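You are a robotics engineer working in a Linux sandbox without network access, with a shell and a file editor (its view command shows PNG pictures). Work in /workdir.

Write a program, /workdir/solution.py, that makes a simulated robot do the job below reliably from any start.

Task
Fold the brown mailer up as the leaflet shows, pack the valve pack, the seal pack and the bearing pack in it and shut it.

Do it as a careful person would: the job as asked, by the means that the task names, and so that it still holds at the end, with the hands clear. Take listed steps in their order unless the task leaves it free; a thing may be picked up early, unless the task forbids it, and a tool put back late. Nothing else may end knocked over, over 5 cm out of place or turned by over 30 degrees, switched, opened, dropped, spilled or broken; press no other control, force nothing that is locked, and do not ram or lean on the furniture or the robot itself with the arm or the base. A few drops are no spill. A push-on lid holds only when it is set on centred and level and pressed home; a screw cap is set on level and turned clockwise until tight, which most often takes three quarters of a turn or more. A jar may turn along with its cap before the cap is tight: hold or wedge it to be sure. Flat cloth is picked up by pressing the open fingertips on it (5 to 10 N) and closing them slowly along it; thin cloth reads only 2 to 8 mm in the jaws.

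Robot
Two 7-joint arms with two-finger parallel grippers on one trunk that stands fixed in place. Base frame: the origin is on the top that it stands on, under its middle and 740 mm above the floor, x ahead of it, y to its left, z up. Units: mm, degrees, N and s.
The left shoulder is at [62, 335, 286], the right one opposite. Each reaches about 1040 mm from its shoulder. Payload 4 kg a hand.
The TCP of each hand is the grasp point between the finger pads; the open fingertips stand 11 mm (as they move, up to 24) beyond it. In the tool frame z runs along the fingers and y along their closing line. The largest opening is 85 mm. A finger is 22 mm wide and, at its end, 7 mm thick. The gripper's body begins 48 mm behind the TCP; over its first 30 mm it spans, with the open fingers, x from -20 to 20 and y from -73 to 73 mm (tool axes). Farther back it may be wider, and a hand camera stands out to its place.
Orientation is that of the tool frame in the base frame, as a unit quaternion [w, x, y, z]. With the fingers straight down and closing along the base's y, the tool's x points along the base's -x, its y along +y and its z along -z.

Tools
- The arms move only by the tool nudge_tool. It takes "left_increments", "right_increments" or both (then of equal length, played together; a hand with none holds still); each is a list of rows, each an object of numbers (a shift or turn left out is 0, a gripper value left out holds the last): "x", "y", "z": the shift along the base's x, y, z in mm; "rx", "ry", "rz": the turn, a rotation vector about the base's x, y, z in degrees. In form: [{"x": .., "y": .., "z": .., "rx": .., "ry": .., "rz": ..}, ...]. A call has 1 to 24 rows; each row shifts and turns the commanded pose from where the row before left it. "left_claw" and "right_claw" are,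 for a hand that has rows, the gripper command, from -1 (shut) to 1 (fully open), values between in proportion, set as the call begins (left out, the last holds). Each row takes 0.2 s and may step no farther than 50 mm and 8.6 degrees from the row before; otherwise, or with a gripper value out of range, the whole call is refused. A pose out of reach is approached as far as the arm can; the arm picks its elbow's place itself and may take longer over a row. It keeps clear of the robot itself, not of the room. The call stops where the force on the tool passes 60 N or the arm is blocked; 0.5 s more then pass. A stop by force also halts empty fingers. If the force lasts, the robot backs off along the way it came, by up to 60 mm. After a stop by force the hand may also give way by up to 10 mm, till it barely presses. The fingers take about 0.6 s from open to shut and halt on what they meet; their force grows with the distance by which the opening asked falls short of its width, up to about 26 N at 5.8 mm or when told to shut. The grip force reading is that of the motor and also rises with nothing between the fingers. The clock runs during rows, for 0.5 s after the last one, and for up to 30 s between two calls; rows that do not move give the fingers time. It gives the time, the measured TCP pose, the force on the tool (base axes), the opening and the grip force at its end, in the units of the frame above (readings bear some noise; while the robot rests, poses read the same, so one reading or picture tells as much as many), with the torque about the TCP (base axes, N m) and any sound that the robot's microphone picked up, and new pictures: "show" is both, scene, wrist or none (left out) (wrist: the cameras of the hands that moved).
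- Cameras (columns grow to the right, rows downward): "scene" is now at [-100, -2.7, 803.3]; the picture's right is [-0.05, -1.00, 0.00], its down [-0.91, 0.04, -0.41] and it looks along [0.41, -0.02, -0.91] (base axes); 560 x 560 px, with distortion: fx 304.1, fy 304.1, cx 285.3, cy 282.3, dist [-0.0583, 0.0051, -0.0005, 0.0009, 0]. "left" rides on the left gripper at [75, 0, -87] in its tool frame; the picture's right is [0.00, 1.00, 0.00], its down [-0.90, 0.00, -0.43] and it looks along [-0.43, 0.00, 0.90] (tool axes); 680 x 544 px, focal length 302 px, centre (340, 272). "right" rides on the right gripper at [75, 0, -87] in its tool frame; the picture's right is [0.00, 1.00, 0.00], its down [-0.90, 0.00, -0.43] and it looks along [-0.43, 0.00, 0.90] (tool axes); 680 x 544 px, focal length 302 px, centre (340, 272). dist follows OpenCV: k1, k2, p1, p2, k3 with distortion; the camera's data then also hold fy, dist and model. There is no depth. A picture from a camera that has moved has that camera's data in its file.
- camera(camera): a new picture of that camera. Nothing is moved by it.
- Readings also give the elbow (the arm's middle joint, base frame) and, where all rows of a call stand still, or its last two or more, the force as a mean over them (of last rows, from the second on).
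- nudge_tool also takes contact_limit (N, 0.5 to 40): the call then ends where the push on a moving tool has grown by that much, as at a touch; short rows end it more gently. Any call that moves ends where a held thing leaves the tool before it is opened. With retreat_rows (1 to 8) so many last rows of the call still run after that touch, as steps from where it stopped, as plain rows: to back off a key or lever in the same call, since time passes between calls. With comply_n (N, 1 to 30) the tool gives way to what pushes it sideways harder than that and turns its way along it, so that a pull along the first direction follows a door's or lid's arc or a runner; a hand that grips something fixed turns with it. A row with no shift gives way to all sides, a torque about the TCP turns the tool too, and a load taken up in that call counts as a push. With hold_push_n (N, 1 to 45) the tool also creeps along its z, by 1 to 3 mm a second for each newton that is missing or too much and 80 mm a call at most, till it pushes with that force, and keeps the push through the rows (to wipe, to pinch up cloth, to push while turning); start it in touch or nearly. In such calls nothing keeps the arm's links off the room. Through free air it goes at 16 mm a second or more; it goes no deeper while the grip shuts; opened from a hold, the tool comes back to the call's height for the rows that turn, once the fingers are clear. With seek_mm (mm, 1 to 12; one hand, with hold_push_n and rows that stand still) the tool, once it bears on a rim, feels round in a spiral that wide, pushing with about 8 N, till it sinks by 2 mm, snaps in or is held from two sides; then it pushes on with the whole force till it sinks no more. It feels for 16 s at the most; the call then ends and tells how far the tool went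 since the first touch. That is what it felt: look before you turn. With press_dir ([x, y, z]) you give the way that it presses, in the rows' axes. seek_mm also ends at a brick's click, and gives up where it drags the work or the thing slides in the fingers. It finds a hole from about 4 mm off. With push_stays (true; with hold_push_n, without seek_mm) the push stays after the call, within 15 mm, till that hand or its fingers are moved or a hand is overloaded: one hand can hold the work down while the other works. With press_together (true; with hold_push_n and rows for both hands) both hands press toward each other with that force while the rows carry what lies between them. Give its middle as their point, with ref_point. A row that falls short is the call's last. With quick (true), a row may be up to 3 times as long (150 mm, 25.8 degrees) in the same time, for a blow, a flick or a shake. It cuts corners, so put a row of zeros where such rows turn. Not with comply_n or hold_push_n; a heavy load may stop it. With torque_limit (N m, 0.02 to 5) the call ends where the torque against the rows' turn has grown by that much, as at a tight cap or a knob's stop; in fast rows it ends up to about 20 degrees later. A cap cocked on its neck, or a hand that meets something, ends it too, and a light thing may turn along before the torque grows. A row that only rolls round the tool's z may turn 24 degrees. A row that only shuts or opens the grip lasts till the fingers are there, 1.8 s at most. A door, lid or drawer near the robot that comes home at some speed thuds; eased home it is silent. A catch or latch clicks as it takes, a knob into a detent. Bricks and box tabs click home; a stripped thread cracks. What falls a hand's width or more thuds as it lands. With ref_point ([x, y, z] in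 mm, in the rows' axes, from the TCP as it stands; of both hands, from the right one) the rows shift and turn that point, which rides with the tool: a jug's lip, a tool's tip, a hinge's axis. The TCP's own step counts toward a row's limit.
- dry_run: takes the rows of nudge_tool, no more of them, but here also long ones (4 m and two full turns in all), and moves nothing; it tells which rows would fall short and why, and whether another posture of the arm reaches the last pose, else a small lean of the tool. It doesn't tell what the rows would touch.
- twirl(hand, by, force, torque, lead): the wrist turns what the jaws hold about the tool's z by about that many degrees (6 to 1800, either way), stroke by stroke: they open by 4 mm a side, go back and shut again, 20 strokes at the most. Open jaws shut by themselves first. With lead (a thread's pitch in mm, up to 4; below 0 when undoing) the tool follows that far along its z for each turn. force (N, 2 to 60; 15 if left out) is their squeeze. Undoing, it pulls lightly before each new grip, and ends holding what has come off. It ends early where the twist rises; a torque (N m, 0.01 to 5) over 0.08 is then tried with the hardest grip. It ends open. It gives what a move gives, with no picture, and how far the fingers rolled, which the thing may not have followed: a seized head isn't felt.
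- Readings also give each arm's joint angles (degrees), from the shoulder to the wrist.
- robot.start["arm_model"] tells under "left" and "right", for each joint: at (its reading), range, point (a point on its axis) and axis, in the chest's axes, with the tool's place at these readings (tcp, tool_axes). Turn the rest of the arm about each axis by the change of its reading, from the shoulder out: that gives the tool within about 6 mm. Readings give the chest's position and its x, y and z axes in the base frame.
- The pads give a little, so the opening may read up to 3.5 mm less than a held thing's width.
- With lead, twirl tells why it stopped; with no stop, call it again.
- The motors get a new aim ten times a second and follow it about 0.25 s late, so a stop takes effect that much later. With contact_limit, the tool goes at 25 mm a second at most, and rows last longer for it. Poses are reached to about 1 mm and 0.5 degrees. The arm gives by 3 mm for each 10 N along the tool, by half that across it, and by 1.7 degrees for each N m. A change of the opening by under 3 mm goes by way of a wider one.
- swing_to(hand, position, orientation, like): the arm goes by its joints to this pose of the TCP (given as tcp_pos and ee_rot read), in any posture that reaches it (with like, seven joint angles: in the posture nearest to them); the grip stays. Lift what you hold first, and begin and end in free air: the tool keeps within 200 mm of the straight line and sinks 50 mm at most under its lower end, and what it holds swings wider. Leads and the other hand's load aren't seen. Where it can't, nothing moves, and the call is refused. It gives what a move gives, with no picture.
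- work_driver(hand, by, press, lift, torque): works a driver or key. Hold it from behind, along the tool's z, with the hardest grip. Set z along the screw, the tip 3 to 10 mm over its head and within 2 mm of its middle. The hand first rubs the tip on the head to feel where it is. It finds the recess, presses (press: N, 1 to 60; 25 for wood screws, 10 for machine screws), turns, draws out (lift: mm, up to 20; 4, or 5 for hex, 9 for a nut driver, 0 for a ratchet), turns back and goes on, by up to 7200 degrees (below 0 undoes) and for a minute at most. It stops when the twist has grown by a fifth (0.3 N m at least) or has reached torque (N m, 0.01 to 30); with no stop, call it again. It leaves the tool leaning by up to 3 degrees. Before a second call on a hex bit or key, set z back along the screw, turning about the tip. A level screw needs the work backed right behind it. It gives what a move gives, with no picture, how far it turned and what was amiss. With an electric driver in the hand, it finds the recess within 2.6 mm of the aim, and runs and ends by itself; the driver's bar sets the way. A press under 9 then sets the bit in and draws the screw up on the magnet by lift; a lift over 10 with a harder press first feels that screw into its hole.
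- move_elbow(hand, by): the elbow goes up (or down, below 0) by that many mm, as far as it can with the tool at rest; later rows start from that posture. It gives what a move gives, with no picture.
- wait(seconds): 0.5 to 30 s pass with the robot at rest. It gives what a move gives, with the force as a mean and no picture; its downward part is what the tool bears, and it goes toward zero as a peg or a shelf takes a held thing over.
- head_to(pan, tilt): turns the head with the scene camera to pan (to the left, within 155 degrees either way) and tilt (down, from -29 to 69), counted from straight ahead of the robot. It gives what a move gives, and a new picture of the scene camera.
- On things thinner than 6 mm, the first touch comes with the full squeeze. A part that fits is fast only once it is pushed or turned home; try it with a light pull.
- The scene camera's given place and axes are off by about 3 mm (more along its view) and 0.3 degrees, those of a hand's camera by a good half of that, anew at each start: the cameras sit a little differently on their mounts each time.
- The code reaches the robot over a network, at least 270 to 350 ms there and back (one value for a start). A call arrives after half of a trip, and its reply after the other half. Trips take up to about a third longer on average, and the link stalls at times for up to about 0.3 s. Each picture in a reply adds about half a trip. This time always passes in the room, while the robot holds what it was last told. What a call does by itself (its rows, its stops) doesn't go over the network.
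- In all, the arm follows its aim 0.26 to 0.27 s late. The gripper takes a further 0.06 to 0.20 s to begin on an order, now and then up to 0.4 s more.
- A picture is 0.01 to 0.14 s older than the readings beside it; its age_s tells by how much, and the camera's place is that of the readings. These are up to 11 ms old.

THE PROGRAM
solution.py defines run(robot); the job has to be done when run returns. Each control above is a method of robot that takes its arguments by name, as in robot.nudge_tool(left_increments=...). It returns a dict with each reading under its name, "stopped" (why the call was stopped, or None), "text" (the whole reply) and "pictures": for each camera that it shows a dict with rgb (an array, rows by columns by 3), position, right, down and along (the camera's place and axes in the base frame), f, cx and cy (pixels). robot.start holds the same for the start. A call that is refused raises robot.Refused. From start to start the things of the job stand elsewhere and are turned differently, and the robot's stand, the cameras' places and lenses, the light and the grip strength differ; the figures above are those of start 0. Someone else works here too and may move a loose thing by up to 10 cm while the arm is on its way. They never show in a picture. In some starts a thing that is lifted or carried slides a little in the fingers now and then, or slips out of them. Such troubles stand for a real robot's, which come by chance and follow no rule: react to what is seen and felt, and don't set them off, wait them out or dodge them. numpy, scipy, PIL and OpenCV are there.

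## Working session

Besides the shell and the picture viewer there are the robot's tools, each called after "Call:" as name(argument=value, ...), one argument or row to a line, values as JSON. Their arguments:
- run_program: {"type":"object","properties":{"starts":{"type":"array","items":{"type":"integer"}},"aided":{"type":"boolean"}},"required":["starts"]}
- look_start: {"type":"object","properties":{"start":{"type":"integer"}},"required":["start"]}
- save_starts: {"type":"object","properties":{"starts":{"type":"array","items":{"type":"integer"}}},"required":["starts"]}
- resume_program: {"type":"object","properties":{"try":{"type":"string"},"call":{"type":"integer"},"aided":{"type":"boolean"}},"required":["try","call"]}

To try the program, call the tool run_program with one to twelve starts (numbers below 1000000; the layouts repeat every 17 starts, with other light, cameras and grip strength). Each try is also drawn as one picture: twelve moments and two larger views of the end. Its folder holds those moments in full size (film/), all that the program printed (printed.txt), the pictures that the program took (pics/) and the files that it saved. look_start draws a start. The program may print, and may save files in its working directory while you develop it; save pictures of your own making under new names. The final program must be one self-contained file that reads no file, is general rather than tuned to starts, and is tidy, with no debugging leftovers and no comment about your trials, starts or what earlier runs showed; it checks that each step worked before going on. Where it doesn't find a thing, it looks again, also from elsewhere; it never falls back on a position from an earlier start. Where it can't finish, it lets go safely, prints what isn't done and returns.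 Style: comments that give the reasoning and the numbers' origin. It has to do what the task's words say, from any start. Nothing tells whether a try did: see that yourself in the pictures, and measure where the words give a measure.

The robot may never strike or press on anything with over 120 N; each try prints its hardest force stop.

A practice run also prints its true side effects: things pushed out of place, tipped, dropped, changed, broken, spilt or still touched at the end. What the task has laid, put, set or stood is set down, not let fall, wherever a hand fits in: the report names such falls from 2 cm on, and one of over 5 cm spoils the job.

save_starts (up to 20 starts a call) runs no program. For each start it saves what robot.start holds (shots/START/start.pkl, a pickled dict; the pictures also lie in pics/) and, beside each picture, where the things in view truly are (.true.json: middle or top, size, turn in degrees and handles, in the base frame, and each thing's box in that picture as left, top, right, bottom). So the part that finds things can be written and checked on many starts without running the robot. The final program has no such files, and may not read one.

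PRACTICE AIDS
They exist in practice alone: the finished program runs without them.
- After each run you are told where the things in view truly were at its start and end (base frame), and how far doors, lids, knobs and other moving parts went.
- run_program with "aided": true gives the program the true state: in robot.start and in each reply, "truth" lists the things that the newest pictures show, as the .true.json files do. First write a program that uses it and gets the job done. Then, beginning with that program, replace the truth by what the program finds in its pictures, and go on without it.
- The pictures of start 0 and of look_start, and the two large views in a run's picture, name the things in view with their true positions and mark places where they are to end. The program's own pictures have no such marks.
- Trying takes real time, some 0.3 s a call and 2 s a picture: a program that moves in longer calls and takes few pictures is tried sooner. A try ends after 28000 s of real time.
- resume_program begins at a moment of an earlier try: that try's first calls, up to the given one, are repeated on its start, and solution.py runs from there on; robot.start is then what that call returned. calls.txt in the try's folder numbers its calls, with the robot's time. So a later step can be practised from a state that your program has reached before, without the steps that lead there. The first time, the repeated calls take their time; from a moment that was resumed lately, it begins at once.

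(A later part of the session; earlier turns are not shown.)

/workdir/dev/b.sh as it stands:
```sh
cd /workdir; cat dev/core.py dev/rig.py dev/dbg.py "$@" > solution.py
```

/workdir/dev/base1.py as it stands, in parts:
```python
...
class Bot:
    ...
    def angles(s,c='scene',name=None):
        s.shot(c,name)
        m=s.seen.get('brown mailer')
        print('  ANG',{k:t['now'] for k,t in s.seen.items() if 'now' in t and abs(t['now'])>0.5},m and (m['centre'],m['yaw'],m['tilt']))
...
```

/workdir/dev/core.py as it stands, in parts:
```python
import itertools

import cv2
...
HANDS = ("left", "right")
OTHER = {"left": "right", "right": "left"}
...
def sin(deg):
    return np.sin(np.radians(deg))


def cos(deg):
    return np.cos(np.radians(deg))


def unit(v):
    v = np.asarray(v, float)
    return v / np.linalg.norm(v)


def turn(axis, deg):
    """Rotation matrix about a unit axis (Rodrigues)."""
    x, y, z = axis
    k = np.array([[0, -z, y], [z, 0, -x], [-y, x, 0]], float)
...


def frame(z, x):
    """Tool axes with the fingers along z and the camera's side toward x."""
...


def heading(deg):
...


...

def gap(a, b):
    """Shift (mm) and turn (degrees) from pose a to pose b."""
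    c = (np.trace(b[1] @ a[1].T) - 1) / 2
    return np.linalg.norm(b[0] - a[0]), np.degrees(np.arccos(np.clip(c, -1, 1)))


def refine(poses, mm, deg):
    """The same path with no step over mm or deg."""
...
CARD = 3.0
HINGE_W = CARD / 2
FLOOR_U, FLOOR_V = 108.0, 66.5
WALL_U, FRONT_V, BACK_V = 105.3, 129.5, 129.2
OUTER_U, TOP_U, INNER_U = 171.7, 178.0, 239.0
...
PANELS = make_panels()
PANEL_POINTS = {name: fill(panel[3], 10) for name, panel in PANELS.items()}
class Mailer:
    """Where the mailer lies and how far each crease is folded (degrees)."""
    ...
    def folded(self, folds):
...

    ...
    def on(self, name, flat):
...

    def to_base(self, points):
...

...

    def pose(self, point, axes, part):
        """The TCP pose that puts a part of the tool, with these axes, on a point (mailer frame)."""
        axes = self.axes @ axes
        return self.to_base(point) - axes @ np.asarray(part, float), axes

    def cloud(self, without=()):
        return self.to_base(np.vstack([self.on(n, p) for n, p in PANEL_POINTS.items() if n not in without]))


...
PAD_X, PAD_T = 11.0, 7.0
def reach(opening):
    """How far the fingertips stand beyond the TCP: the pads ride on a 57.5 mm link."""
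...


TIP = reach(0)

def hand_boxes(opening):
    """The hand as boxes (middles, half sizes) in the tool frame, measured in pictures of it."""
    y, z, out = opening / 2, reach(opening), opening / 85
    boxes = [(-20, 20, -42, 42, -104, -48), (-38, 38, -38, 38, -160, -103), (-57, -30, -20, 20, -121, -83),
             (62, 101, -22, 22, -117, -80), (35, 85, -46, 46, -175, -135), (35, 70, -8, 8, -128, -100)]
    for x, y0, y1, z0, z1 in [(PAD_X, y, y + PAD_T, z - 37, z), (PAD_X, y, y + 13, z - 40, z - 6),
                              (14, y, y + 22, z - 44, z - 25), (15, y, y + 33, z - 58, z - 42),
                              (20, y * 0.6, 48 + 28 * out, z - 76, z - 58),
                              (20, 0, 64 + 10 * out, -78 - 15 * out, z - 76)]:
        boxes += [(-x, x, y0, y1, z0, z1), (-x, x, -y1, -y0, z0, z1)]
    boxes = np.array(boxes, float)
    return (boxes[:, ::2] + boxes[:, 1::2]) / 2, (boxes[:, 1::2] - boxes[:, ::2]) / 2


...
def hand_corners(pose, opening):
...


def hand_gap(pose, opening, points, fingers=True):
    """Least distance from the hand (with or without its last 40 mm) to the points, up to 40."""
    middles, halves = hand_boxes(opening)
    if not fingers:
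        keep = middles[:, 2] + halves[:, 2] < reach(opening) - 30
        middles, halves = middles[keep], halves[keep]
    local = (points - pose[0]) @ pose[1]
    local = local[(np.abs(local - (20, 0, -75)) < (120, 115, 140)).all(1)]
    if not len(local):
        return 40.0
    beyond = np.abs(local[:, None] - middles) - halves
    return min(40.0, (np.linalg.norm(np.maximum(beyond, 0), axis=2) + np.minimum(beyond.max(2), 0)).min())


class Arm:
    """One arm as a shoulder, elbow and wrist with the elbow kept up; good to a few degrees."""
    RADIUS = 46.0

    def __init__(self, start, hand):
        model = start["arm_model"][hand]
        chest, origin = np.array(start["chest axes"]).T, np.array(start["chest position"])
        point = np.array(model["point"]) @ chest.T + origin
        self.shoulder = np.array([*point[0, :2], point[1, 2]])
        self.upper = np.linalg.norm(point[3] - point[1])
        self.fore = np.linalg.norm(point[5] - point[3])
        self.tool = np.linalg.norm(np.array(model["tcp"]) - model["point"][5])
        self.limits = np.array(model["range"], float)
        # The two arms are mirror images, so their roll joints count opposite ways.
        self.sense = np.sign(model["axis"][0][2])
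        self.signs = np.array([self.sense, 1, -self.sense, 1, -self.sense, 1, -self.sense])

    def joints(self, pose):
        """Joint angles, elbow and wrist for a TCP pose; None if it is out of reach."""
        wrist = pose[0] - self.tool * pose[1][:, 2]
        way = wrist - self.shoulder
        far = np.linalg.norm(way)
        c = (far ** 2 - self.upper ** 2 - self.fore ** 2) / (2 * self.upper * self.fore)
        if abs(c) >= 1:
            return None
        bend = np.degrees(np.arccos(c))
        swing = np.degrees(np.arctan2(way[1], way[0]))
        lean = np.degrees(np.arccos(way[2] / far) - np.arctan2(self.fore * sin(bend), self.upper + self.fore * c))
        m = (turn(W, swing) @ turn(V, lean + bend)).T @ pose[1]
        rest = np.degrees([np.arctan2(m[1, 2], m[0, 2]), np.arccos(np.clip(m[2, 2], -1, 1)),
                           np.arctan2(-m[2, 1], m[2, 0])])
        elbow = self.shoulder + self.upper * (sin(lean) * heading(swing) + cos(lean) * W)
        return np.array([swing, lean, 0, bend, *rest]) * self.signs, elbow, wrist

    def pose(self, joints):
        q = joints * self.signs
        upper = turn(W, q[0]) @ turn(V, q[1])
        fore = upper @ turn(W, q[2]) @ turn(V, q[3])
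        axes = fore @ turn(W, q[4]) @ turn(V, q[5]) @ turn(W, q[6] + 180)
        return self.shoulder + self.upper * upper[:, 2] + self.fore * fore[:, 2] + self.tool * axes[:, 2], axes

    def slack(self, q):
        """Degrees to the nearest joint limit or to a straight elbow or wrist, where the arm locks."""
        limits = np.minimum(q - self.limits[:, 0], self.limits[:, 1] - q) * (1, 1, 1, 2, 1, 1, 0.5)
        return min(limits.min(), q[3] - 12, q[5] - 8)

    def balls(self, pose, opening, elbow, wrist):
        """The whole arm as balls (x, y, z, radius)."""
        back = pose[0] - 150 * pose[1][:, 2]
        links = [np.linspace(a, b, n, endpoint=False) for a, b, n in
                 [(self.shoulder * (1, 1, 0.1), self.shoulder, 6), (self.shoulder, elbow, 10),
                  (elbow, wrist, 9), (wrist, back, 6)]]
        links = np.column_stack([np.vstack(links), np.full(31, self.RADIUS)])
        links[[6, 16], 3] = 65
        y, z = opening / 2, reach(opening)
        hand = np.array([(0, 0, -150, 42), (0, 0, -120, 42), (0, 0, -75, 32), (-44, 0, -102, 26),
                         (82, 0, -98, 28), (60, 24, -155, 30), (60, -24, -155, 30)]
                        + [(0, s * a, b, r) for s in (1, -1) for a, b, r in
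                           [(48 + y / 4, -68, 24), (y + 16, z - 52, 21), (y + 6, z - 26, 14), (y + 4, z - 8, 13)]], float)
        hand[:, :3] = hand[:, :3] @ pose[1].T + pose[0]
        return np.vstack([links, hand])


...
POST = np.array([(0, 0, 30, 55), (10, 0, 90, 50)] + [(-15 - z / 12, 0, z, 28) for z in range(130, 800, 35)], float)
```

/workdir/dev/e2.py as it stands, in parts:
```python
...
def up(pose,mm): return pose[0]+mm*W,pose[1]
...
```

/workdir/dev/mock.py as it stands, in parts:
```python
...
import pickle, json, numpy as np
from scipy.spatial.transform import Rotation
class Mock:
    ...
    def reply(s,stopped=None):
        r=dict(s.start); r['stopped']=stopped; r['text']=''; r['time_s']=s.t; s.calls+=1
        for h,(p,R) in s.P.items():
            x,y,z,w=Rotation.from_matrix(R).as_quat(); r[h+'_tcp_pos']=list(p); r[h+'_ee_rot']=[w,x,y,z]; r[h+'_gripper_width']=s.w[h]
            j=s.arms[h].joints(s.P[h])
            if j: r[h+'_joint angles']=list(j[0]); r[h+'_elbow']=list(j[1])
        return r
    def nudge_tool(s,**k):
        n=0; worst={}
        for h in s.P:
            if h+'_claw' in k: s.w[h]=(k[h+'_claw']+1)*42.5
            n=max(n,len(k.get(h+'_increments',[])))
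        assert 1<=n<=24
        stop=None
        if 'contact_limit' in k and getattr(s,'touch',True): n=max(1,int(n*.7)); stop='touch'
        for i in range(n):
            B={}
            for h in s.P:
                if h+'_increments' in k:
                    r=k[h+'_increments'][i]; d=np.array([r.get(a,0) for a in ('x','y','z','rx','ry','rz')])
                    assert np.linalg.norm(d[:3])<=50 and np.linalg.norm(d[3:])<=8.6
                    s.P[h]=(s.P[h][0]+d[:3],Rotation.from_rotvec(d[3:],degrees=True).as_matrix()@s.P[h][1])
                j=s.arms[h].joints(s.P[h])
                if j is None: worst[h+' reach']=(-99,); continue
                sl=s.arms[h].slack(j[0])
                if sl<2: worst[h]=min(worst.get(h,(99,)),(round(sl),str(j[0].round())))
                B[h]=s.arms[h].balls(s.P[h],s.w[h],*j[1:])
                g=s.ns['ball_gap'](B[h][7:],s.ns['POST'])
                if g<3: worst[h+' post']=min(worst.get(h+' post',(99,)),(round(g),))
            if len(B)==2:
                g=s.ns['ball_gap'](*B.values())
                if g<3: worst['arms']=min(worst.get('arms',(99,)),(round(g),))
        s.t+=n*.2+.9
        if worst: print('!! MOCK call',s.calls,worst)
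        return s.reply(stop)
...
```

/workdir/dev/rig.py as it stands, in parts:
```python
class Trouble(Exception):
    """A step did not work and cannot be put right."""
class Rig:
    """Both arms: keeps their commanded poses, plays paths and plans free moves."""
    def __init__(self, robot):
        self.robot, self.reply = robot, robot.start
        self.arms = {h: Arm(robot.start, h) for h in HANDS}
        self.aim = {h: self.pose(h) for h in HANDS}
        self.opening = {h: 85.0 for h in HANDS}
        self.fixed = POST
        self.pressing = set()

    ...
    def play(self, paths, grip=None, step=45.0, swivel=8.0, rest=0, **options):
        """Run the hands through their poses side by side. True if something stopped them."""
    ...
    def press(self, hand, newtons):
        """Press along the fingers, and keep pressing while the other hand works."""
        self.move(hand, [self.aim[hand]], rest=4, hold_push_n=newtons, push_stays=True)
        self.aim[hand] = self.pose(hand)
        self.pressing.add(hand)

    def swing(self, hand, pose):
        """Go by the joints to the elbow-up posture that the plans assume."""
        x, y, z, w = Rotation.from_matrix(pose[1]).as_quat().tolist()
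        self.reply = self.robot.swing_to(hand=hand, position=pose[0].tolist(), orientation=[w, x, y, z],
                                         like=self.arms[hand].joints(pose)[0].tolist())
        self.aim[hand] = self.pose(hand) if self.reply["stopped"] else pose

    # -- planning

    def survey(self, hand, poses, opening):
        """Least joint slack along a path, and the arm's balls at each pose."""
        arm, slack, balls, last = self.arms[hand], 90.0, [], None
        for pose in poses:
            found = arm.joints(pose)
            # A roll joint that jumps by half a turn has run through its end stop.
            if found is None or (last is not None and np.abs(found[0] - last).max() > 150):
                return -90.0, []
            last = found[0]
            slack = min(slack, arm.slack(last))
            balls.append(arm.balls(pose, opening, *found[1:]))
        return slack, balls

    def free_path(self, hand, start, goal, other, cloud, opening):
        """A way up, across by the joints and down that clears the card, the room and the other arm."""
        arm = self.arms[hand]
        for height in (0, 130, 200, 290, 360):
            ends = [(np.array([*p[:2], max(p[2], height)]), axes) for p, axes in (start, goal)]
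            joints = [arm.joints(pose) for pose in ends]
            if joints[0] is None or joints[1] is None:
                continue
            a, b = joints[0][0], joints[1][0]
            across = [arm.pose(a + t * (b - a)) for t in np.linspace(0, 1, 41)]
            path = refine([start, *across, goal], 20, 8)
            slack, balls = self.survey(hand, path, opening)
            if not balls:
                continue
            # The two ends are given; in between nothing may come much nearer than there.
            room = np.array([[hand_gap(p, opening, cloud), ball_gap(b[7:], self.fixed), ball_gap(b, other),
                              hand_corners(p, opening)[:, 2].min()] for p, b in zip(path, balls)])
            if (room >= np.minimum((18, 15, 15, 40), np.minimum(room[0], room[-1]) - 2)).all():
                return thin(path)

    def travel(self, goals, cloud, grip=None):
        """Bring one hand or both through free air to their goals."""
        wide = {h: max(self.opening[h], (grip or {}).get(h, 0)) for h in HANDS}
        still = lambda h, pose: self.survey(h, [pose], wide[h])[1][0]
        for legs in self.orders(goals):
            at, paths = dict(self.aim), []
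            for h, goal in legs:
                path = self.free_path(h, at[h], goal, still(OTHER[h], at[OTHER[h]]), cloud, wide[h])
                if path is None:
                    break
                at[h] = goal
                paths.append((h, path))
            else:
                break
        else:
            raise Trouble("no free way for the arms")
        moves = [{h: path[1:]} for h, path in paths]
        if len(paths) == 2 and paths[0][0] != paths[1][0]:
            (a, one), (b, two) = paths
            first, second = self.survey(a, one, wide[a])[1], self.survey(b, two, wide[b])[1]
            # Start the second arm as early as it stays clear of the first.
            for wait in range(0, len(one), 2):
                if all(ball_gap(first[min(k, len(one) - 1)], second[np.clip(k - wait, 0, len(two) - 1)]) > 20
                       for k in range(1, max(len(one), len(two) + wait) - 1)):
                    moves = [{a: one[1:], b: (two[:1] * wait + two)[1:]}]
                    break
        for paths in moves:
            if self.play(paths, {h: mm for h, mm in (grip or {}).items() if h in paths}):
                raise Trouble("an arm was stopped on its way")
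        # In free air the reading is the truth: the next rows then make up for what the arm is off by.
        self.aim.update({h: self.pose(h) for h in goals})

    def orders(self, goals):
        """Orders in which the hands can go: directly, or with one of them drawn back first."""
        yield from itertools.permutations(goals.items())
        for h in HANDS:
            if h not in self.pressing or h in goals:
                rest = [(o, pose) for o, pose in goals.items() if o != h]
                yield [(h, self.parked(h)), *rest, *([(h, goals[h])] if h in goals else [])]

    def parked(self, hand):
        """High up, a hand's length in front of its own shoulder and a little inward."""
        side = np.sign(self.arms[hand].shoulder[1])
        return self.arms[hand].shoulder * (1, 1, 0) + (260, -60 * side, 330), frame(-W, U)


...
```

```bash
cd /workdir && python3 - <<'E'
s=open('dev/core.py').read()
head=s[:s.index('class Arm:')]
head=head.replace('''    def pose(self, point, axes, part):
        """The TCP pose that puts a part of the tool, with these axes, on a point (mailer frame)."""
        axes = self.axes @ axes
        return self.to_base(point) - axes @ np.asarray(part, float), axes

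    def cloud(self, without=()):
        return self.to_base(np.vstack([self.on(n, p) for n, p in PANEL_POINTS.items() if n not in without]))
''','''    def place(self, pose):
        """A pose of the mailer frame in the base frame."""
        return self.to_base(pose[0]), self.axes @ pose[1]

    def points(self, without=()):
        return np.vstack([self.on(n, p) for n, p in PANEL_POINTS.items() if n not in without])
''')
head=head.replace('''def gap(a, b):''','''def shifted(pose, shift):
    return pose[0] + shift, pose[1]


def stack(poses):
    return np.array([p[0] for p in poses]), np.array([p[1] for p in poses])


def gap(a, b):''')
head=head.replace('import itertools\n','import functools\nimport itertools\n')
head=head.replace('def hand_boxes(','@functools.lru_cache\ndef hand_boxes(')
a=head.index('def hand_gap(')
head=head[:a]+'''def near_hand(pose, points):
    local = (points - pose[0]) @ pose[1]
    return local[(np.abs(local - (20, 0, -75)) < (105, 100, 125)).all(1)]


def hand_gap(pose, opening, points):
    """Least distance from the hand to the points, up to 25."""
    middles, halves = hand_boxes(opening)
    beyond = np.abs(near_hand(pose, points)[:, None] - middles) - halves
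    return (np.linalg.norm(np.maximum(beyond, 0), axis=2) + np.minimum(beyond.max(2), 0)).min(initial=25.0)


def hand_overlap(pose, opening, points, way):
    """How far the hand has to go along a way to be clear of the points."""
    middles, halves = hand_boxes(opening)
    way = -way @ pose[1] + 1e-9
    offset = middles - near_hand(pose, points)[:, None]
    enter = ((offset - halves * np.sign(way)) / way).max(2)
    leave = ((offset + halves * np.sign(way)) / way).min(2)
    return leave[enter < leave].max(initial=0.0)


'''
arm='''class Arm:
    """One arm as a shoulder, elbow and wrist with the elbow kept up; good to a few degrees.

    Its methods take one pose or arrays of them."""

    def __init__(self, start, hand):
        model = start["arm_model"][hand]
        chest, origin = np.array(start["chest axes"]).T, np.array(start["chest position"])
        point = np.array(model["point"]) @ chest.T + origin
        self.shoulder = np.array([*point[0, :2], point[1, 2]])
        self.upper = np.linalg.norm(point[3] - point[1])
        self.fore = np.linalg.norm(point[5] - point[3])
        self.tool = np.linalg.norm(np.array(model["tcp"]) - model["point"][5])
        self.limits = np.array(model["range"], float)
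        # The two arms are mirror images, so their roll joints count opposite ways.
        sense = np.sign(model["axis"][0][2])
        self.signs = np.array([sense, 1, -sense, 1, -sense, 1, -sense])

    def joints(self, pose):
        """Joint angles for a TCP pose; out of reach, those of the straight arm."""
        place, axes = pose
        way = place - self.tool * axes[..., 2] - self.shoulder
        far = np.linalg.norm(way, axis=-1)
        bend = np.arccos(np.clip((far ** 2 - self.upper ** 2 - self.fore ** 2) / (2 * self.upper * self.fore), -1, 1))
        swing = np.arctan2(way[..., 1], way[..., 0])
        lean = np.arccos(way[..., 2] / far) - np.arctan2(self.fore * np.sin(bend), self.upper + self.fore * np.cos(bend))
        x, y, z = np.moveaxis(axes, -2, 0)
        s, c, sf, cf = (f(a)[..., None] for a in (swing, lean + bend) for f in (np.sin, np.cos))
        under, across, along = cf * (c * x + s * y) - sf * z, c * y - s * x, sf * (c * x + s * y) + cf * z
        return self.signs * np.degrees(np.stack(
            [swing, lean, 0 * lean, bend, np.arctan2(across[..., 2], under[..., 2]),
             np.arccos(np.clip(along[..., 2], -1, 1)), np.arctan2(-along[..., 1], along[..., 0])], -1))

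    def pose(self, joints):
        q = joints * self.signs
        upper = turn(W, q[0]) @ turn(V, q[1])
        fore = upper @ turn(V, q[3])
        axes = fore @ turn(W, q[4]) @ turn(V, q[5]) @ turn(W, q[6] + 180)
        return self.shoulder + self.upper * upper[:, 2] + self.fore * fore[:, 2] + self.tool * axes[:, 2], axes

    def slack(self, q):
        """Way left to the nearest joint limit or to a straight elbow or wrist, roughly in mm at the hand."""
        limits = np.minimum(q - self.limits[:, 0], self.limits[:, 1] - q) * (3, 3, 3, 5, 3, 3, 1.5)
        slack = np.minimum(limits.min(-1), np.minimum(2 * (q[..., 3] - 25), 3 * (q[..., 5] - 8)))
        # Along a path, a roll joint that jumps by half a turn has run through its end stop.
        if q.ndim > 1:
            slack[..., 1:][np.abs(np.diff(q, axis=-2)).max(-1) > 150] = -100
        return slack

    def balls(self, pose, q, opening):
        """The whole arm as balls (x, y, z, radius), from its foot to the fingers."""
        place, axes = pose
        swing, lean = q[..., 0] * self.signs[0], q[..., 1]
        elbow = self.shoulder + self.upper * np.stack([sin(lean) * cos(swing), sin(lean) * sin(swing), cos(lean)], -1)
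        chain = [self.shoulder * (1, 1, 0.1) + 0 * place, self.shoulder + 0 * place, elbow,
                 place - self.tool * axes[..., 2], place - 150 * axes[..., 2]]
        links = [a + (b - a) * k / n for a, b, n in zip(chain, chain[1:], (5, 8, 7, 5)) for k in range(n)]
        y, z = opening / 2, reach(opening)
        hand = np.array([(0, 0, -150, 42), (0, 0, -120, 42), (0, 0, -75, 32), (-44, 0, -102, 26),
                         (82, 0, -98, 28), (60, 24, -155, 30), (60, -24, -155, 30)]
                        + [(0, s * a, b, r) for s in (1, -1) for a, b, r in
                           [(48 + y / 4, -68, 24), (y + 16, z - 52, 21), (y + 6, z - 26, 14), (y + 4, z - 8, 13)]])
        middles = np.concatenate([np.stack(links, -2), hand[:, :3] @ np.swapaxes(axes, -1, -2) + place[..., None, :]], -2)
        # The links are 46 mm round; the shoulder's and elbow's housings stand out farther.
        radii = np.array([65 if k in (5, 13) else 46 for k in range(len(links))] + list(hand[:, 3]))
        return np.concatenate([middles, radii[:, None] + 0 * middles[..., :1]], -1)


def ball_gap(a, b):
    a, b = a.reshape(-1, 4), b.reshape(-1, 4)
    return (cdist(a[:, :3], b[:, :3]) - a[:, 3:] - b[:, 3]).min()


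def post_gap(points):
    """Distance to the head's post: a foot 50 mm round the origin and a rod that leans back."""
    x, y, z = np.moveaxis(points, -1, 0)
    foot = np.sqrt((x - 10) ** 2 + y ** 2 + np.maximum(z - 90, 0) ** 2) - 50
    return np.minimum(foot, np.hypot(x + 15 + z / 12, y) - 28)
'''
head=head.replace('from scipy.spatial.transform','from scipy.spatial.distance import cdist\nfrom scipy.spatial.transform')
open('dev/core.py','w').write(head+arm)

s=open('dev/rig.py').read()
s=s[:s.index('    # -- planning')]
s=s.replace("        self.fixed = POST\n","        self.obstacles = [post_gap]\n").replace("self.arms[hand].joints(pose)[0].tolist()","self.arms[hand].joints(pose).tolist()")
s=s.replace('''hold_push_n=newtons, push_stays=True)''','''hold_push_n=newtons, push_stays=True, press_dir=[0, 0, -1])''').replace("Press along the fingers, and","Press straight down, and")
s+='''    # -- planning

    def survey(self, hand, path, opening):
        """Room (mm) to the joint limits and the fixed things at each pose of a stacked path, and the arm's balls."""
        arm = self.arms[hand]
        q = arm.joints(path)
        room, balls = arm.slack(q), arm.balls(path, q, opening)
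        for obstacle in self.obstacles:
            room = np.minimum(room, (obstacle(balls[..., 6:, :3]) - balls[..., 6:, 3]).min(-1))
        # The hand and its camera against the arm's own foot and shoulder.
        own = balls[..., 20:, :3] - arm.shoulder
        own[..., 2] = np.maximum(own[..., 2], 0)
        return np.minimum(room, (np.linalg.norm(own, axis=-1) - balls[..., 20:, 3] - 55).min(-1)), balls

    def margins(self, hand, path, opening, other, cloud):
        """For each pose: room for the arm, and the gaps to the other arm, the cloud and the table."""
        room, balls = self.survey(hand, stack(path), opening)
        return np.array([[r, ball_gap(b, other), hand_gap(p, opening, cloud), hand_corners(p, opening)[:, 2].min()]
                         for p, r, b in zip(path, room, balls)])

    def free_path(self, hand, start, goal, other, cloud, opening):
        """A way out and up, across by the joints and down that clears the card, the room and the other arm."""
        arm, wanted = self.arms[hand], (10, 15, 15, 35)
        # The two ends are given; near them nothing may come much closer than there.
        least = [np.minimum(wanted, self.margins(hand, [end], opening, other, cloud)[0] - 2.5) for end in (start, goal)]

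        def way_out(pose, height, least):
            away = unit((pose[0] - cloud.mean(0)) * (1, 1, 0))
            for shift in (0, -60 * pose[1][:, 2], 60 * away, -140 * pose[1][:, 2], 120 * away,
                          *(far * heading(a) for far in (70, 140) for a in range(0, 360, 45))):
                out = shifted(pose, shift)
                path = refine([pose, out, shifted(out, max(0, height - out[0][2]) * W)], 15, 8)
                if (self.margins(hand, path, opening, other, cloud) >= least).all():
                    return path

        for height in (0, 120, 200, 290, 360):
            ends = [way_out(end, height, low) for end, low in zip((start, goal), least)]
            if None in ends:
                continue
            a, b = (arm.joints(end[-1]) for end in ends)
            across = refine([arm.pose(a + t * (b - a)) for t in np.linspace(0, 1, 9 + int(np.abs(b - a).max() / 6))], 20, 8)
            near = [np.array([[gap(p, end)[0] < 45] for p in across]) for end in (start, goal)]
            allowed = np.minimum(*(np.where(n, low, wanted) for n, low in zip(near, least)))
            allowed[:, 0] = min(least[0][0], least[1][0])
            if (self.margins(hand, across, opening, other, cloud) >= allowed).all():
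                return thin(ends[0] + across + ends[1][::-1])

    def route(self, goals, cloud, grip):
        """Moves that bring one hand or both through free air to their goals; None if there are none."""
        wide = {h: max(self.opening[h], grip.get(h, 0)) for h in HANDS}
        balls = lambda h, path: self.survey(h, stack(path), wide[h])[1]
        for legs in self.orders(goals):
            at, paths = dict(self.aim), []
            for h, goal in legs:
                path = self.free_path(h, at[h], goal, balls(OTHER[h], [at[OTHER[h]]]), cloud, wide[h])
                if path is None:
                    break
                at[h] = goal
                paths.append((h, path))
            else:
                break
        else:
            return None
        moves = []
        while paths:
            (a, one), *paths = paths
            moves.append({a: one[1:]})
            if paths and paths[0][0] != a:
                b, two = paths[0]
                first, second = balls(a, one), balls(b, two)
                # Start the second arm as early as it stays clear of the first.
                for wait in range(0, len(one), 2):
                    if all(ball_gap(first[min(k, len(one) - 1)], second[min(k - wait, len(two) - 1)]) > 15
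                           for k in range(wait + 1, len(one) + 1)):
                        moves[-1][b] = (two[:1] * wait + two)[1:]
                        del paths[0]
                        break
        return moves

    def follow(self, moves, grip):
        for paths in moves:
            if self.play(paths, {h: mm for h, mm in grip.items() if h in paths}):
                raise Trouble("an arm was stopped on its way")
            # In free air the reading is the truth: the next rows then make up for what the arm is off by.
            self.aim.update({h: self.pose(h) for h in paths})

    def orders(self, goals):
        """Orders in which the hands can go: directly, or with one of them drawn back first."""
        yield from itertools.permutations(goals.items())
        for h in HANDS:
            if h not in self.pressing or h in goals:
                rest = [(o, pose) for o, pose in goals.items() if o != h]
                yield [(h, self.parked(h)), *rest, *([(h, goals[h])] if h in goals else [])]

    def parked(self, hand):
        """High up, a hand's length in front of its own shoulder and a little inward."""
        side = np.sign(self.arms[hand].shoulder[1])
        return self.arms[hand].shoulder * (1, 1, 0) + (260, -60 * side, 330), frame(-W, U)


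def thin(path):
    """Drop poses from a fine path so that the rest are about one full row apart."""
    out, last = [path[0]], 0
    for k in range(1, len(path) - 1):
        shift, angle = gap(out[-1], path[k + 1])
        detour = sum(gap(a, b)[0] for a, b in zip(path[last:k + 1], path[last + 1:])) - shift
        if shift > 45 or angle > 8 or detour > 3:
            out.append(path[k])
            last = k
    return out + [path[-1]]
'''
open('dev/rig.py','w').write(s)
s=open('dev/mock.py').read()
s=s.replace('''            if j: r[h+'_joint angles']=list(j[0]); r[h+'_elbow']=list(j[1])''','''            r[h+'_joint angles']=list(j)''')
s=s.replace('''                if j is None: worst[h+' reach']=(-99,); continue
                sl=s.arms[h].slack(j[0])
                if sl<2: worst[h]=min(worst.get(h,(99,)),(round(sl),str(j[0].round())))
                B[h]=s.arms[h].balls(s.P[h],s.w[h],*j[1:])
                g=s.ns['ball_gap'](B[h][7:],s.ns['POST'])''','''                sl=s.arms[h].slack(j)
                if sl<2: worst[h]=min(worst.get(h,(99,)),(round(sl),str(j.round())))
                B[h]=s.arms[h].balls(s.P[h],j,s.w[h])
                g=(s.ns['post_gap'](B[h][6:,:3])-B[h][6:,3]).min()''')
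open('dev/mock.py','w').write(s)
E
cat > dev/plans.py <<'E'


# ------------------------------------------------------------------- plans
# Each way of doing a step is a Plan: hand poses in the mailer frame. A step
# offers many, with different leans and rolls of the hand, so that one of them
# suits an arm wherever the mailer lies.

Plan = collections.namedtuple("Plan", "poses opening cost push", defaults=(0, 0, None))

CAMERAS = (-V, V, U, -U)
END = np.array([0, 0, TIP])
# The shut fingers end 22 by 15 mm; 6 mm farther up they are 26 mm thick.
FINGERTIP = np.array([(x, s * y, z) for y, z in ((7.5, 0), (13, -6)) for x in (-PAD_X, PAD_X) for s in (1, -1)])


def lean(out=0, back=0, camera=-V):
    """Tool axes of a hand that points down, its body leaning toward +u (out) and +v (back)."""
    return turn(U, -back) @ turn(V, out) @ frame(-W, camera)


def put(point, axes, part=END):
    """The TCP pose that puts a part of the tool on a point."""
    return np.asarray(point, float) - axes @ part, axes


def standing(point, axes):
    """The shut fingers with their lowest corner at the point's height."""
    return put(np.asarray(point, float) - (FINGERTIP @ axes.T)[:, 2].min() * W, axes)


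def against(box, panel, flat, axes):
    """The shut hand laid on a panel's outer face, its tip at that point of the blank or as near as it gets."""
    normal = -box.panel(panel)[0][:, 2]
    pose = put(box.on(panel, (*flat, 0)) + (FINGERTIP @ axes.T @ -normal).max() * normal, axes)
    face = box.on(panel, PANEL_POINTS[panel]) + HINGE_W * normal
    return shifted(pose, hand_overlap(pose, 0, face, normal) * normal)


def fingers_first(pose, box, panel):
    """Whether the fingertips, and not the hand's body, bear on the panel."""
    axes, shift = box.panel(panel)
    return (shift - pose[0] - pose[1] @ END) @ axes[:, 2] < 30


def clears(poses, opening, clouds, margin=3.0):
    return all(hand_gap(p, opening, c) > margin for p, c in zip(poses, clouds))


def above_table(poses, opening, least=7.0):
    return all(hand_corners(p, opening)[:, 2].min() > least for p in poses)


def prising(box, panel, edge, push, axes, folds):
    """Prise a flat panel up by its 3 mm edge: the first pose just touches it, the others follow its arc.

    The finger presses 3 mm into the edge (about 5 N), so that friction carries
    the edge up; 2 N let it slip. The finger drops back a little as the panel
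    steepens, which keeps the edge from running off its end."""
    corners = FINGERTIP[:4] @ axes.T
    lead = corners @ (push - 3 * W)
    part = END + FINGERTIP[:4][lead > lead.max() - 0.5].mean(0)
    edge = np.array([*edge, 0.0])
    poses = [put(edge + W, axes, part), put(edge - 0.5 * push - 0.5 * W, axes, part)]
    poses += [put(edge + 3 * push - 0.5 * W, axes, part)] * 2
    for fold in folds:
        point = box.folded(fold).on(panel, edge + 3 * push + HINGE_W * W)
        poses.append(put(point - (2 + sum(fold.values()) / 12) * W, axes, part))
    return poses


def holds(states, places):
    """Ways to press the floor on the table that stay clear of the card in all these states."""
    cloud = np.vstack([state.points(without=["floor"]) for state in states])
    cloud = cloud[cloud[:, 2] > 6]
    plans = []
    for (rank, place), (out, back), camera in itertools.product(
            enumerate(places), [(0, 0), (12, 0), (-12, 0), (0, 12), (0, -12), (22, 0), (-22, 0), (0, 22)], CAMERAS):
        pose = standing((*place, CARD), lean(out, back, camera))
        poses = [shifted(pose, 75 * W), shifted(pose, 35 * W), pose]
        if clears(poses, 0, [cloud] * 3, 5):
            plans.append(Plan(poses, 0, rank + np.hypot(out, back) / 6))
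    return plans


def front_lifts(box):
    """The front wall prised up beside its thumb notch and pushed past upright."""
    plans = []
    for u, out, camera in itertools.product((30, -30, 70, -70), (0, 15, -15, 28, -28), (-V, U, -U)):
        axes = lean(out, 0, camera)
        poses = prising(box, "front", (u, -FRONT_V), V, axes, [{"front": a} for a in (3, 7, 12, 18, 25, 32, 40)])
        poses += [put((u, v, w), axes) for v, w in ((-111, 40), (-91, 45), (-70, 50), (-120, 55))]
        plans.append(Plan(poses, 0, abs(u) / 20 + abs(out) / 6 + 5 * abs(camera[0]), V))
    return plans


def front_grips(box, angles):
    """The front wall held between the pads, 35 mm deep, and stood at these angles."""
    plans = []
    for u, out, camera in itertools.product((35, -35, 60, -60), (0, 15, -15, 30, -30), (U, -U)):
        states = [box.folded({"front": a}) for a in angles]
        poses = [put(state.on("front", (u, -FLOOR_V - 30, HINGE_W)), turn(U, 90 - a) @ lean(out, 0, camera))
                 for state, a in zip(states, angles)]
        if clears(poses, 0, [state.points(without=["front", "floor"]) for state in states]):
            plans.append(Plan(poses, 0, abs(u) / 20 + abs(out) / 6))
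    return plans


def back_lifts(box):
    """The back wall raised by a wing's edge, then pushed well past upright.

    Lifted there, the lid's crease gives 0.7 times as much as the wall's. Once
    the lid is steep the finger slides down it, so that only the wall's bends."""
    lifted = [{"back": a, "lid": 0.7 * a} for a in (1, 2.5, 4.5, 7, 10, 14, 19, 25, 32)]
    stations = [("lid", 42, 28, 92, 98, 0.5), ("lid", 52, 32, 82, 80, 0.8), ("lid", 64, 26, 70, 35, 1),
                *(("back", a, min(18, 92 - a), 60, -15, 1) for a in (80, 95, 110, 124, 138, 110, 85, 68))]
    plans = []
    for s, out, back, camera in itertools.product((1, -1), (0, 12, -12, 24, -24), (28, 40), CAMERAS):
        push = -unit((18 * s, 53.7, 0))
        square = turn(W, np.degrees(np.arctan2(push[0], -push[1])))
        poses = prising(box, ("wing", s), (112 * s, 246.5), push, square @ lean(out, 0, camera), lifted)
        sound = clears(poses[-1:], 0, [box.folded(lifted[-1]).points(without=[("wing", s)])], 1.5)
        for panel, a, b, u, r, share in stations:
            state = box.folded({"back": a, "lid": b})
            poses.append(against(state, panel, (u * s, BACK_V + r), lean(out, back * share, camera)))
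            sound = sound and fingers_first(poses[-1], state, panel)
        upright = box.folded({"back": 80, "lid": 0})
        if sound and clears(poses[16:17], 0, [upright.points(without=["back"])], -3):
            plans.append(Plan(poses, 0, abs(out) / 6 + back / 10 + 3 * abs(camera[0]), push))
    return plans


def ear_sweeps(box, name, s):
    """An ear swept to 150 degrees, from where it springs back to about 80."""
    ear, k = (name, s), (1 if name == "back ear" else -1)
    states = [box.folded({ear: a}) for a in (-18, *range(0, 151, 15), 120, 90, 66)]
    clouds = [state.points(without=[ear]) for state in states]
    plans = []
    for out, back, camera in itertools.product((0, 15, 30, 45), (0, -12, -25, 12), CAMERAS):
        poses = [against(state, ear, (s * (WALL_U + 44), k * (FLOOR_V + 22)), lean(s * out, back, camera))
                 for state in states]
        if (clears(poses, 0, clouds) and above_table(poses, 0)
                and all(fingers_first(p, state, ear) for p, state in zip(poses, states))):
            plans.append(Plan(poses, 0, abs(out - 15) / 10 + abs(back) / 8))
    return plans


def side_folds(s, outer, roll):
    """The two creases beside the wall's top lie 6 mm apart and share the roll evenly."""
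    return {("outer", s): outer, ("top", s): roll / 2, ("inner", s): roll / 2}


def outer_lifts(box, s):
    """A side prised up between its tabs; then the finger slides down and stands the outer wall up."""
    lifted = [side_folds(s, a, a) for a in (1.5, 3.5, 6, 9, 13, 18, 24, 30)]
    stations = [("inner", 48, 28, TOP_U + 28, 22)] + [("outer", a, 20, FLOOR_U + 50, 40) for a in (66, 80, 92, 65, 38)]
    plans = []
    for back, camera in itertools.product((0, -12, -24, 12, 24), CAMERAS):
        poses = prising(box, ("inner", s), (s * INNER_U, 0), -s * U, lean(0, back, camera), lifted)
        sound = True
        for panel, a, b, u, out in stations:
            state = box.folded(side_folds(s, a, b))
            poses.append(against(state, (panel, s), (s * u, 0), lean(s * out, back, camera)))
            sound = sound and clears(poses[-1:], 0, [state.points(without=[(panel, s), ("top", s), ("inner", s)])])
        if sound and above_table(poses[12:], 0) and hand_gap(poses[15], 0, box.folded(side_folds(s, 92, 20)).points(
                without=[("outer", s), ("top", s)])) > -2:
            plans.append(Plan(poses, 0, abs(back) / 6 + 2 * abs(camera[1]), -s * U))
    return plans


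ROLL_JAWS = 44.0


def rolls(box, s):
    """An inner wall rolled over: the upper finger bends it in, then the jaws come down over both walls."""
    tips = np.array([0, 0, reach(ROLL_JAWS)])
    plans = []
    for back, camera in itertools.product((0, -8, -16, 8, 16), (-V, V)):
        def astride(half, tilt):
            """Both fingertips on a V of this half angle, whose middle line leans outward by tilt."""
            leg = (ROLL_JAWS / 2 - 3.15 - HINGE_W * cos(half)) / sin(half)
            top = np.array([s * (FLOOR_U - 3.15 * cos(tilt)), 0, 65.2 + 3.15 * sin(tilt)])
            point = top + (leg * cos(half) - HINGE_W * sin(half)) * lean(s * tilt)[:, 2]
            return put(point - 8 * V, turn(V, s * tilt) @ lean(0, back, camera), tips)

        start = astride(45, 45)
        poses = [shifted(start, (s * u, 0, w)) for u, w in ((117, 23), (82, 28), (52, 31), (34, 28), (20, 21), (8, 11))]
        poses += [astride(a, a) for a in (45, 38, 32, 27, 23, 20)] + [astride(20, tilt) for tilt in (13, 6, 0)]
        lid = box.points(without=[n for n in PANELS if n not in ("lid", "tuck", ("wing", s))])
        if clears(poses, ROLL_JAWS, [lid] * len(poses)) and above_table(poses, ROLL_JAWS):
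            plans.append(Plan(poses, ROLL_JAWS, abs(back) / 4))
    return plans
E
sed -i 's/^import functools/import collections\nimport functools/' dev/core.py
cat > dev/t1.py <<'E'
import time,pickle
for f in ('core','rig','plans'): exec(open(f'dev/{f}.py').read())
class R: start=pickle.load(open('shots/12/start.pkl','rb'))
rig=Rig(R); b0=Mailer(0,0,0); b1=b0.folded({'front':76}); b2=b1.folded({'back':76,'lid':-12}); b3=b2.folded({(n,s):80 for n in('front ear','back ear') for s in(1,-1)})
S={}
for n,f in dict(front=lambda:front_lifts(b0),grip=lambda:front_grips(b0,(90,112,136)),back=lambda:back_lifts(b1),fe1=lambda:ear_sweeps(b2,'front ear',1),fe2=lambda:ear_sweeps(b2,'front ear',-1),be1=lambda:ear_sweeps(b2,'back ear',1),be2=lambda:ear_sweeps(b2,'back ear',-1),o1=lambda:outer_lifts(b3,1),o2=lambda:outer_lifts(b3,-1),r1=lambda:rolls(b3,1),r2=lambda:rolls(b3,-1)).items():
    t=time.time(); S[n]=f(); print(n,len(S[n]),round(time.time()-t,2),end='; ')
print()
def rate(box):
    out={}
    for n,P in S.items():
        pl=np.array([stack(p.poses)[0] for p in P]); ax=np.array([stack(p.poses)[1] for p in P])
        r=np.array([np.minimum(rig.survey(h,box.place((pl,ax)),P[0].opening)[0].min(1),30)-[p.cost for p in P] for h in HANDS])
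        h,k=np.unravel_index(r.argmax(),r.shape); out[n]=f'{HANDS[h][0]}{r.max():.0f}'
    return out
for pose in [(335,0,90),(300,0,90),(300,-60,70),(300,0,70),(320,-30,75),(300,60,70),(300,0,-90),(250,0,-90),(180,0,-90),(300,330,-150),(350,350,-150),(380,300,180)]:
    t=time.time(); print(pose,*[f'{k}:{v}' for k,v in rate(Mailer(*pose)).items()],round(time.time()-t,2))
E
python3 dev/t1.py
```

```text
front 60 0.2; grip 40 0.38; back 2 1.49; fe1 24 1.47; fe2 24 1.6; be1 0 0.88; be2 0 0.81; o1 12 0.41; o2 12 0.39; r1 8 0.1; r2 8 0.1; Traceback (most recent call last):
  File "/workdir/dev/t1.py", line 17, in <module>
    t=time.time(); print(pose,*[f'{k}:{v}' for k,v in rate(Mailer(*pose)).items()],round(time.time()-t,2))
                                                      ~~~~^^^^^^^^^^^^^^^
  File "/workdir/dev/t1.py", line 13, in rate
    r=np.array([np.minimum(rig.survey(h,box.place((pl,ax)),P[0].opening)[0].min(1),30)-[p.cost for p in P] for h in HANDS])
                                        ~~~~~~~~~^^^^^^^^^
  File "<string>", line 185, in place
  File "<string>", line 178, in to_base
ValueError: matmul: Input operand 1 has a mismatch in its core dimension 0, with gufunc signature (n?,k),(k,m?)->(n?,m?) (size 3 is different from 0)
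```

```bash
cd /workdir && cat > dev/t2.py <<'E'
for f in ('core','rig','plans'): exec(open(f'dev/{f}.py').read())
np.set_printoptions(precision=0,suppress=True,linewidth=200)
b0=Mailer(0,0,0); b1=b0.folded({'front':76}); b2=b1.folded({'back':76,'lid':-12})
ear=('back ear',1); states=[b2.folded({ear:a}) for a in (-18,0,30,60,90,120,150)]
for out,back,c in itertools.product((30,45,55),(0,-15),range(4)):
    P=[against(s,ear,(WALL_U+48,FLOOR_V+24),lean(out,back,CAMERAS[c])) for s in states]
    print(out,back,c,np.array([hand_gap(p,0,s.points(without=[ear])) for p,s in zip(P,states)]),np.array([(s.panel(ear)[1]-p[0]-p[1]@END)@s.panel(ear)[0][:,2] for p,s in zip(P,states)]),round(min(hand_corners(p,0)[:,2].min() for p in P)))
s=1
lifted={'back':32,'lid':22.4}
stations = [("lid", 42, 28, 92, 98, 0.5), ("lid", 52, 32, 82, 80, 0.8), ("lid", 64, 26, 70, 35, 1),*(("back", a, min(18, 92 - a), 60, -15, 1) for a in (80, 95, 138, 68))]
for out,back,c in itertools.product((0,12,-12),(28,40),(1,2,3)):
    camera=CAMERAS[c]; push=-unit((18,53.7,0)); square=turn(W,np.degrees(np.arctan2(push[0],-push[1])))
    p=prising(b1,('wing',1),(112,246.5),push,square@lean(out,0,camera),[lifted])[-1]
    o=[]
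    for panel,a,b,u,r,sh in stations:
        st=b1.folded({'back':a,'lid':b}); q=against(st,panel,(u,BACK_V+r),lean(out,back*sh,camera)); o.append(((st.panel(panel)[1]-q[0]-q[1]@END)@st.panel(panel)[0][:,2],hand_gap(q,0,st.points(without=[panel]))))
    print(out,back,c,round(hand_gap(p,0,b1.folded(lifted).points(without=[('wing',1)]))),*np.array(o).T)
E
python3 dev/t2.py
```

```text
30 0 0 [-13.  -4.  16.  25.  25.  25.  12.] [25. 22. 16. 14.  8. 11. 12.] 12
30 0 1 [-13.  -4.  16.  25.  -2.  -8. -16.] [25. 22. 16. 14.  8. 11. 12.] 12
30 0 2 [-3.  7. 20. 13. 13.  8. -2.] [34. 29. 16. 13. 10. 11. 12.] 8
30 0 3 [-12.  -1.  20.  13.  13.   8.  -2.] [34. 29. 16. 13. 10. 11. 12.] 8
30 -15 0 [-9.  2. 19. 25. 25. 25. 23.] [34. 30. 24. 15.  8. 10. 10.] 7
30 -15 1 [-9.  2. 19. 25. 25. 17.  2.] [34. 30. 24. 15.  8. 10. 10.] 7
30 -15 2 [-10.   9.  18.  25.  25.  25.  13.] [74. 49. 21. 14. 10. 10.  9.] -3
30 -15 3 [-17.   6.  18.  25.  25.  25.  13.] [74. 49. 21. 14. 10. 10.  9.] -3
45 0 0 [ 1. 12. 21. 25. 25. 25.  7.] [25. 21. 15. 11.  5.  9. 11.] 10
45 0 1 [  1.  12.  21.  25.  20.   1. -10.] [25. 21. 15. 11.  5.  9. 11.] 10
45 0 2 [25. 24. 18. 24. 16.  6. -7.] [34. 28. 15. 11.  8.  9. 10.] 5
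45 0 3 [-5.  9. 18. 24. 16.  6. -7.] [34. 28. 15. 11.  8.  9. 10.] 5
45 -15 0 [-1. 16. 18. 24. 25. 25. 13.] [34. 30. 16. 12.  5.  8.  9.] 5
45 -15 1 [-1. 16. 18. 24. 25. 15. -4.] [34. 30. 16. 12.  5.  8.  9.] 5
45 -15 2 [12. 24. 18. 22. 25. 23.  1.] [74. 32. 17. 12.  8.  8.  7.] -6
45 -15 3 [-13.  24.  18.  22.  25.  23.   1.] [74. 32. 17. 12.  8.  8.  7.] -6
55 0 0 [18. 17. 19. 23. 25. 25.  7.] [25. 20. 13. 10.  4.  8. 10.] 6
55 0 1 [18. 17. 19. 23. 25. 12. -3.] [25. 20. 13. 10.  4.  8. 10.] 6
55 0 2 [25. 22. 17. 23. 18.  6. -8.] [34. 27. 14. 10.  6.  8.  9.] -10
55 0 3 [17. 22. 17. 23. 24.  6. -8.] [34. 27. 14. 10.  6.  8.  9.] 4
55 -15 0 [15. 22. 15. 18. 21. 19. 10.] [34. 28. 16. 10.  4.  7.  9.] -1
55 -15 1 [15. 22. 15. 18. 21. 16. -4.] [34. 28. 16. 10.  4.  7.  9.] -1
55 -15 2 [19. 19. 17. 21. 18.  8. -0.] [46. 32. 16. 11.  6.  7.  7.] -18
55 -15 3 [16. 19. 17. 21. 24. 22. -0.] [46. 32. 16. 11.  6.  7.  7.] 0
0 28 1 -2 [17. 11. 10. 10.  9.  3. 11.] [-10.   5.  12.   5.   6.   5.   2.]
0 28 2 3 [25. 20. 16. 11.  8.  2. 12.] [-12. -12.   1.  -4.  -3.  -2. -11.]
0 28 3 3 [25. 20. 16. 11.  8.  2. 12.] [-12. -12.   1.  -4.  -3.  -2. -11.]
0 40 1 -2 [14. 10.  8. 10.  8.  0. 10.] [-4.  5. 16.  6.  6.  4.  5.]
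0 40 2 3 [22.  9.  6.  8.  5.  0. 11.] [-12.  -9.   9.   3.   2.   8.   1.]
0 40 3 3 [22.  9.  6.  8.  5.  0. 11.] [-12.  -9.   9.   3.   2.   8.   1.]
12 28 1 -2 [17. 11. 10. 11. 10.  4. 11.] [-10.   4.   9.   5.   7.   5.  -2.]
12 28 2 -2 [25. 20. 22. 11.  9.  4. 13.] [ -4. -10.   1.  -7.  -3.  -3. -13.]
12 28 3 -2 [25. 20. 22. 11.  9.  4. 13.] [ -4. -10.   1.  -7.  -3.  -3. -13.]
12 40 1 -2 [14. 11.  9. 10.  9.  2. 11.] [-4.  5. 13.  7.  7.  4.  5.]
12 40 2 -2 [22. 11.  8.  9.  7.  3. 11.] [-6. -6.  7.  4.  4.  8. -0.]
12 40 3 -2 [22. 11.  8.  9.  7.  3. 11.] [-6. -6.  7.  4.  4.  8. -0.]
-12 28 1 -6 [17. 11. 10. 11. 10.  4. 11.] [-10.   3.   9.   5.   7.   5.  -2.]
-12 28 2 8 [25. 20. 22. 11.  9.  4. 13.] [-17. -11.   1.  -7.  -4.  -3. -12.]
-12 28 3 8 [25. 20. 22. 11.  9.  4. 13.] [-17. -11.   1.  -7.  -4.  -3. -12.]
-12 40 1 -6 [14. 11.  9. 10.  9.  2. 11.] [-4.  7. 18.  7.  7.  5.  5.]
-12 40 2 8 [22. 11.  8.  9.  7.  3. 11.] [-17.  -9.   5.   4.   4.   7.  -0.]
-12 40 3 8 [22. 11.  8.  9.  7.  3. 11.] [-17.  -9.   5.   4.   4.   7.  -0.]
```

```bash
cd /workdir && python3 - <<'E'
s=open('dev/plans.py').read()
s=s.replace('("lid", 42, 28, 92, 98, 0.5), ("lid", 52, 32, 82, 80, 0.8)','("lid", 42, 28, 92, 104, 0.6), ("lid", 52, 32, 82, 80, 0.9)')
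s=s.replace('''points(without=[("wing", s)])], 1.5)''','''points(without=[("wing", s)])], -7)''')
s=s.replace('''        upright = box.folded({"back": 80, "lid": 0})
        if sound and clears(poses[16:17], 0, [upright.points(without=["back"])], -3):''','''        if sound and clears(poses[16:17], 0, [box.folded({"back": 80, "lid": 12}).points(without=["back"])], -5):''')
s=s.replace('for a in (-18, *range(0, 151, 15), 120, 90, 66)]','for a in (-12, *range(0, 151, 15), 120, 90, 66)]')
s=s.replace('itertools.product((0, 15, 30, 45), (0, -12, -25, 12), CAMERAS):\n        poses = [against(state, ear, (s * (WALL_U + 44), k * (FLOOR_V + 22))','itertools.product((0, 15, 30, 45, 55), (0, -12, -22, 12), CAMERAS):\n        poses = [against(state, ear, (s * (WALL_U + 48), k * (FLOOR_V + 27))')
s=s.replace("clears(poses, 0, clouds) and above_table(poses, 0)\n","clears(poses, 0, clouds, 1) and above_table(poses, 0)\n").replace("@ axes[:, 2] < 30","@ axes[:, 2] < 38")
open('dev/plans.py','w').write(s)
E
python3 dev/t1.py
```

```text
front 60 0.08; grip 40 0.23; back 48 1.42; fe1 60 1.73; fe2 60 1.73; be1 7 1.26; be2 7 1.26; o1 12 0.36; o2 12 0.36; r1 8 0.09; r2 8 0.09; 
(335, 0, 90) front:l28 grip:l28 back:l23 fe1:l30 fe2:l30 be1:l5 be2:r5 o1:l28 o2:r28 r1:l28 r2:r28 0.16
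(300, 0, 90) front:l28 grip:l28 back:l20 fe1:r30 fe2:l30 be1:l-25 be2:r-25 o1:l28 o2:r28 r1:l28 r2:r28 0.15
(300, -60, 70) front:l28 grip:l28 back:r27 fe1:l30 fe2:l28 be1:l26 be2:l-53 o1:l30 o2:l-11 r1:l30 r2:r-14 0.15
(300, 0, 70) front:l28 grip:r28 back:r27 fe1:l30 fe2:l30 be1:l27 be2:l27 o1:l30 o2:l30 r1:l30 r2:l5 0.15
(320, -30, 75) front:l28 grip:l28 back:r27 fe1:l30 fe2:l30 be1:l26 be2:l-21 o1:l30 o2:l4 r1:l30 r2:r24 0.15
(300, 60, 70) front:l28 grip:r28 back:r27 fe1:l30 fe2:l30 be1:l27 be2:l27 o1:l28 o2:l30 r1:l30 r2:l28 0.15
(300, 0, -90) front:l24 grip:l28 back:l27 fe1:l30 fe2:r30 be1:r25 be2:l25 o1:r28 o2:l28 r1:r-11 r2:l-11 0.16
(250, 0, -90) front:l22 grip:l28 back:l27 fe1:l30 fe2:r30 be1:r15 be2:l15 o1:l3 o2:r3 r1:l-52 r2:r-52 0.16
(180, 0, -90) front:l-6 grip:l24 back:l27 fe1:l30 fe2:r30 be1:r-47 be2:l-47 o1:l15 o2:r15 r1:l-54 r2:r-54 0.15
(300, 330, -150) front:l26 grip:l26 back:l27 fe1:r28 fe2:l30 be1:r-23 be2:l27 o1:r-12 o2:l30 r1:r-56 r2:l30 0.16
(350, 350, -150) front:l26 grip:l28 back:l27 fe1:r30 fe2:l30 be1:r13 be2:l27 o1:r23 o2:l30 r1:r-7 r2:l7 0.16
(380, 300, 180) front:l28 grip:l28 back:l27 fe1:r28 fe2:l30 be1:r-11 be2:l-3 o1:r7 o2:l30 r1:r-27 r2:r-50 0.15
```

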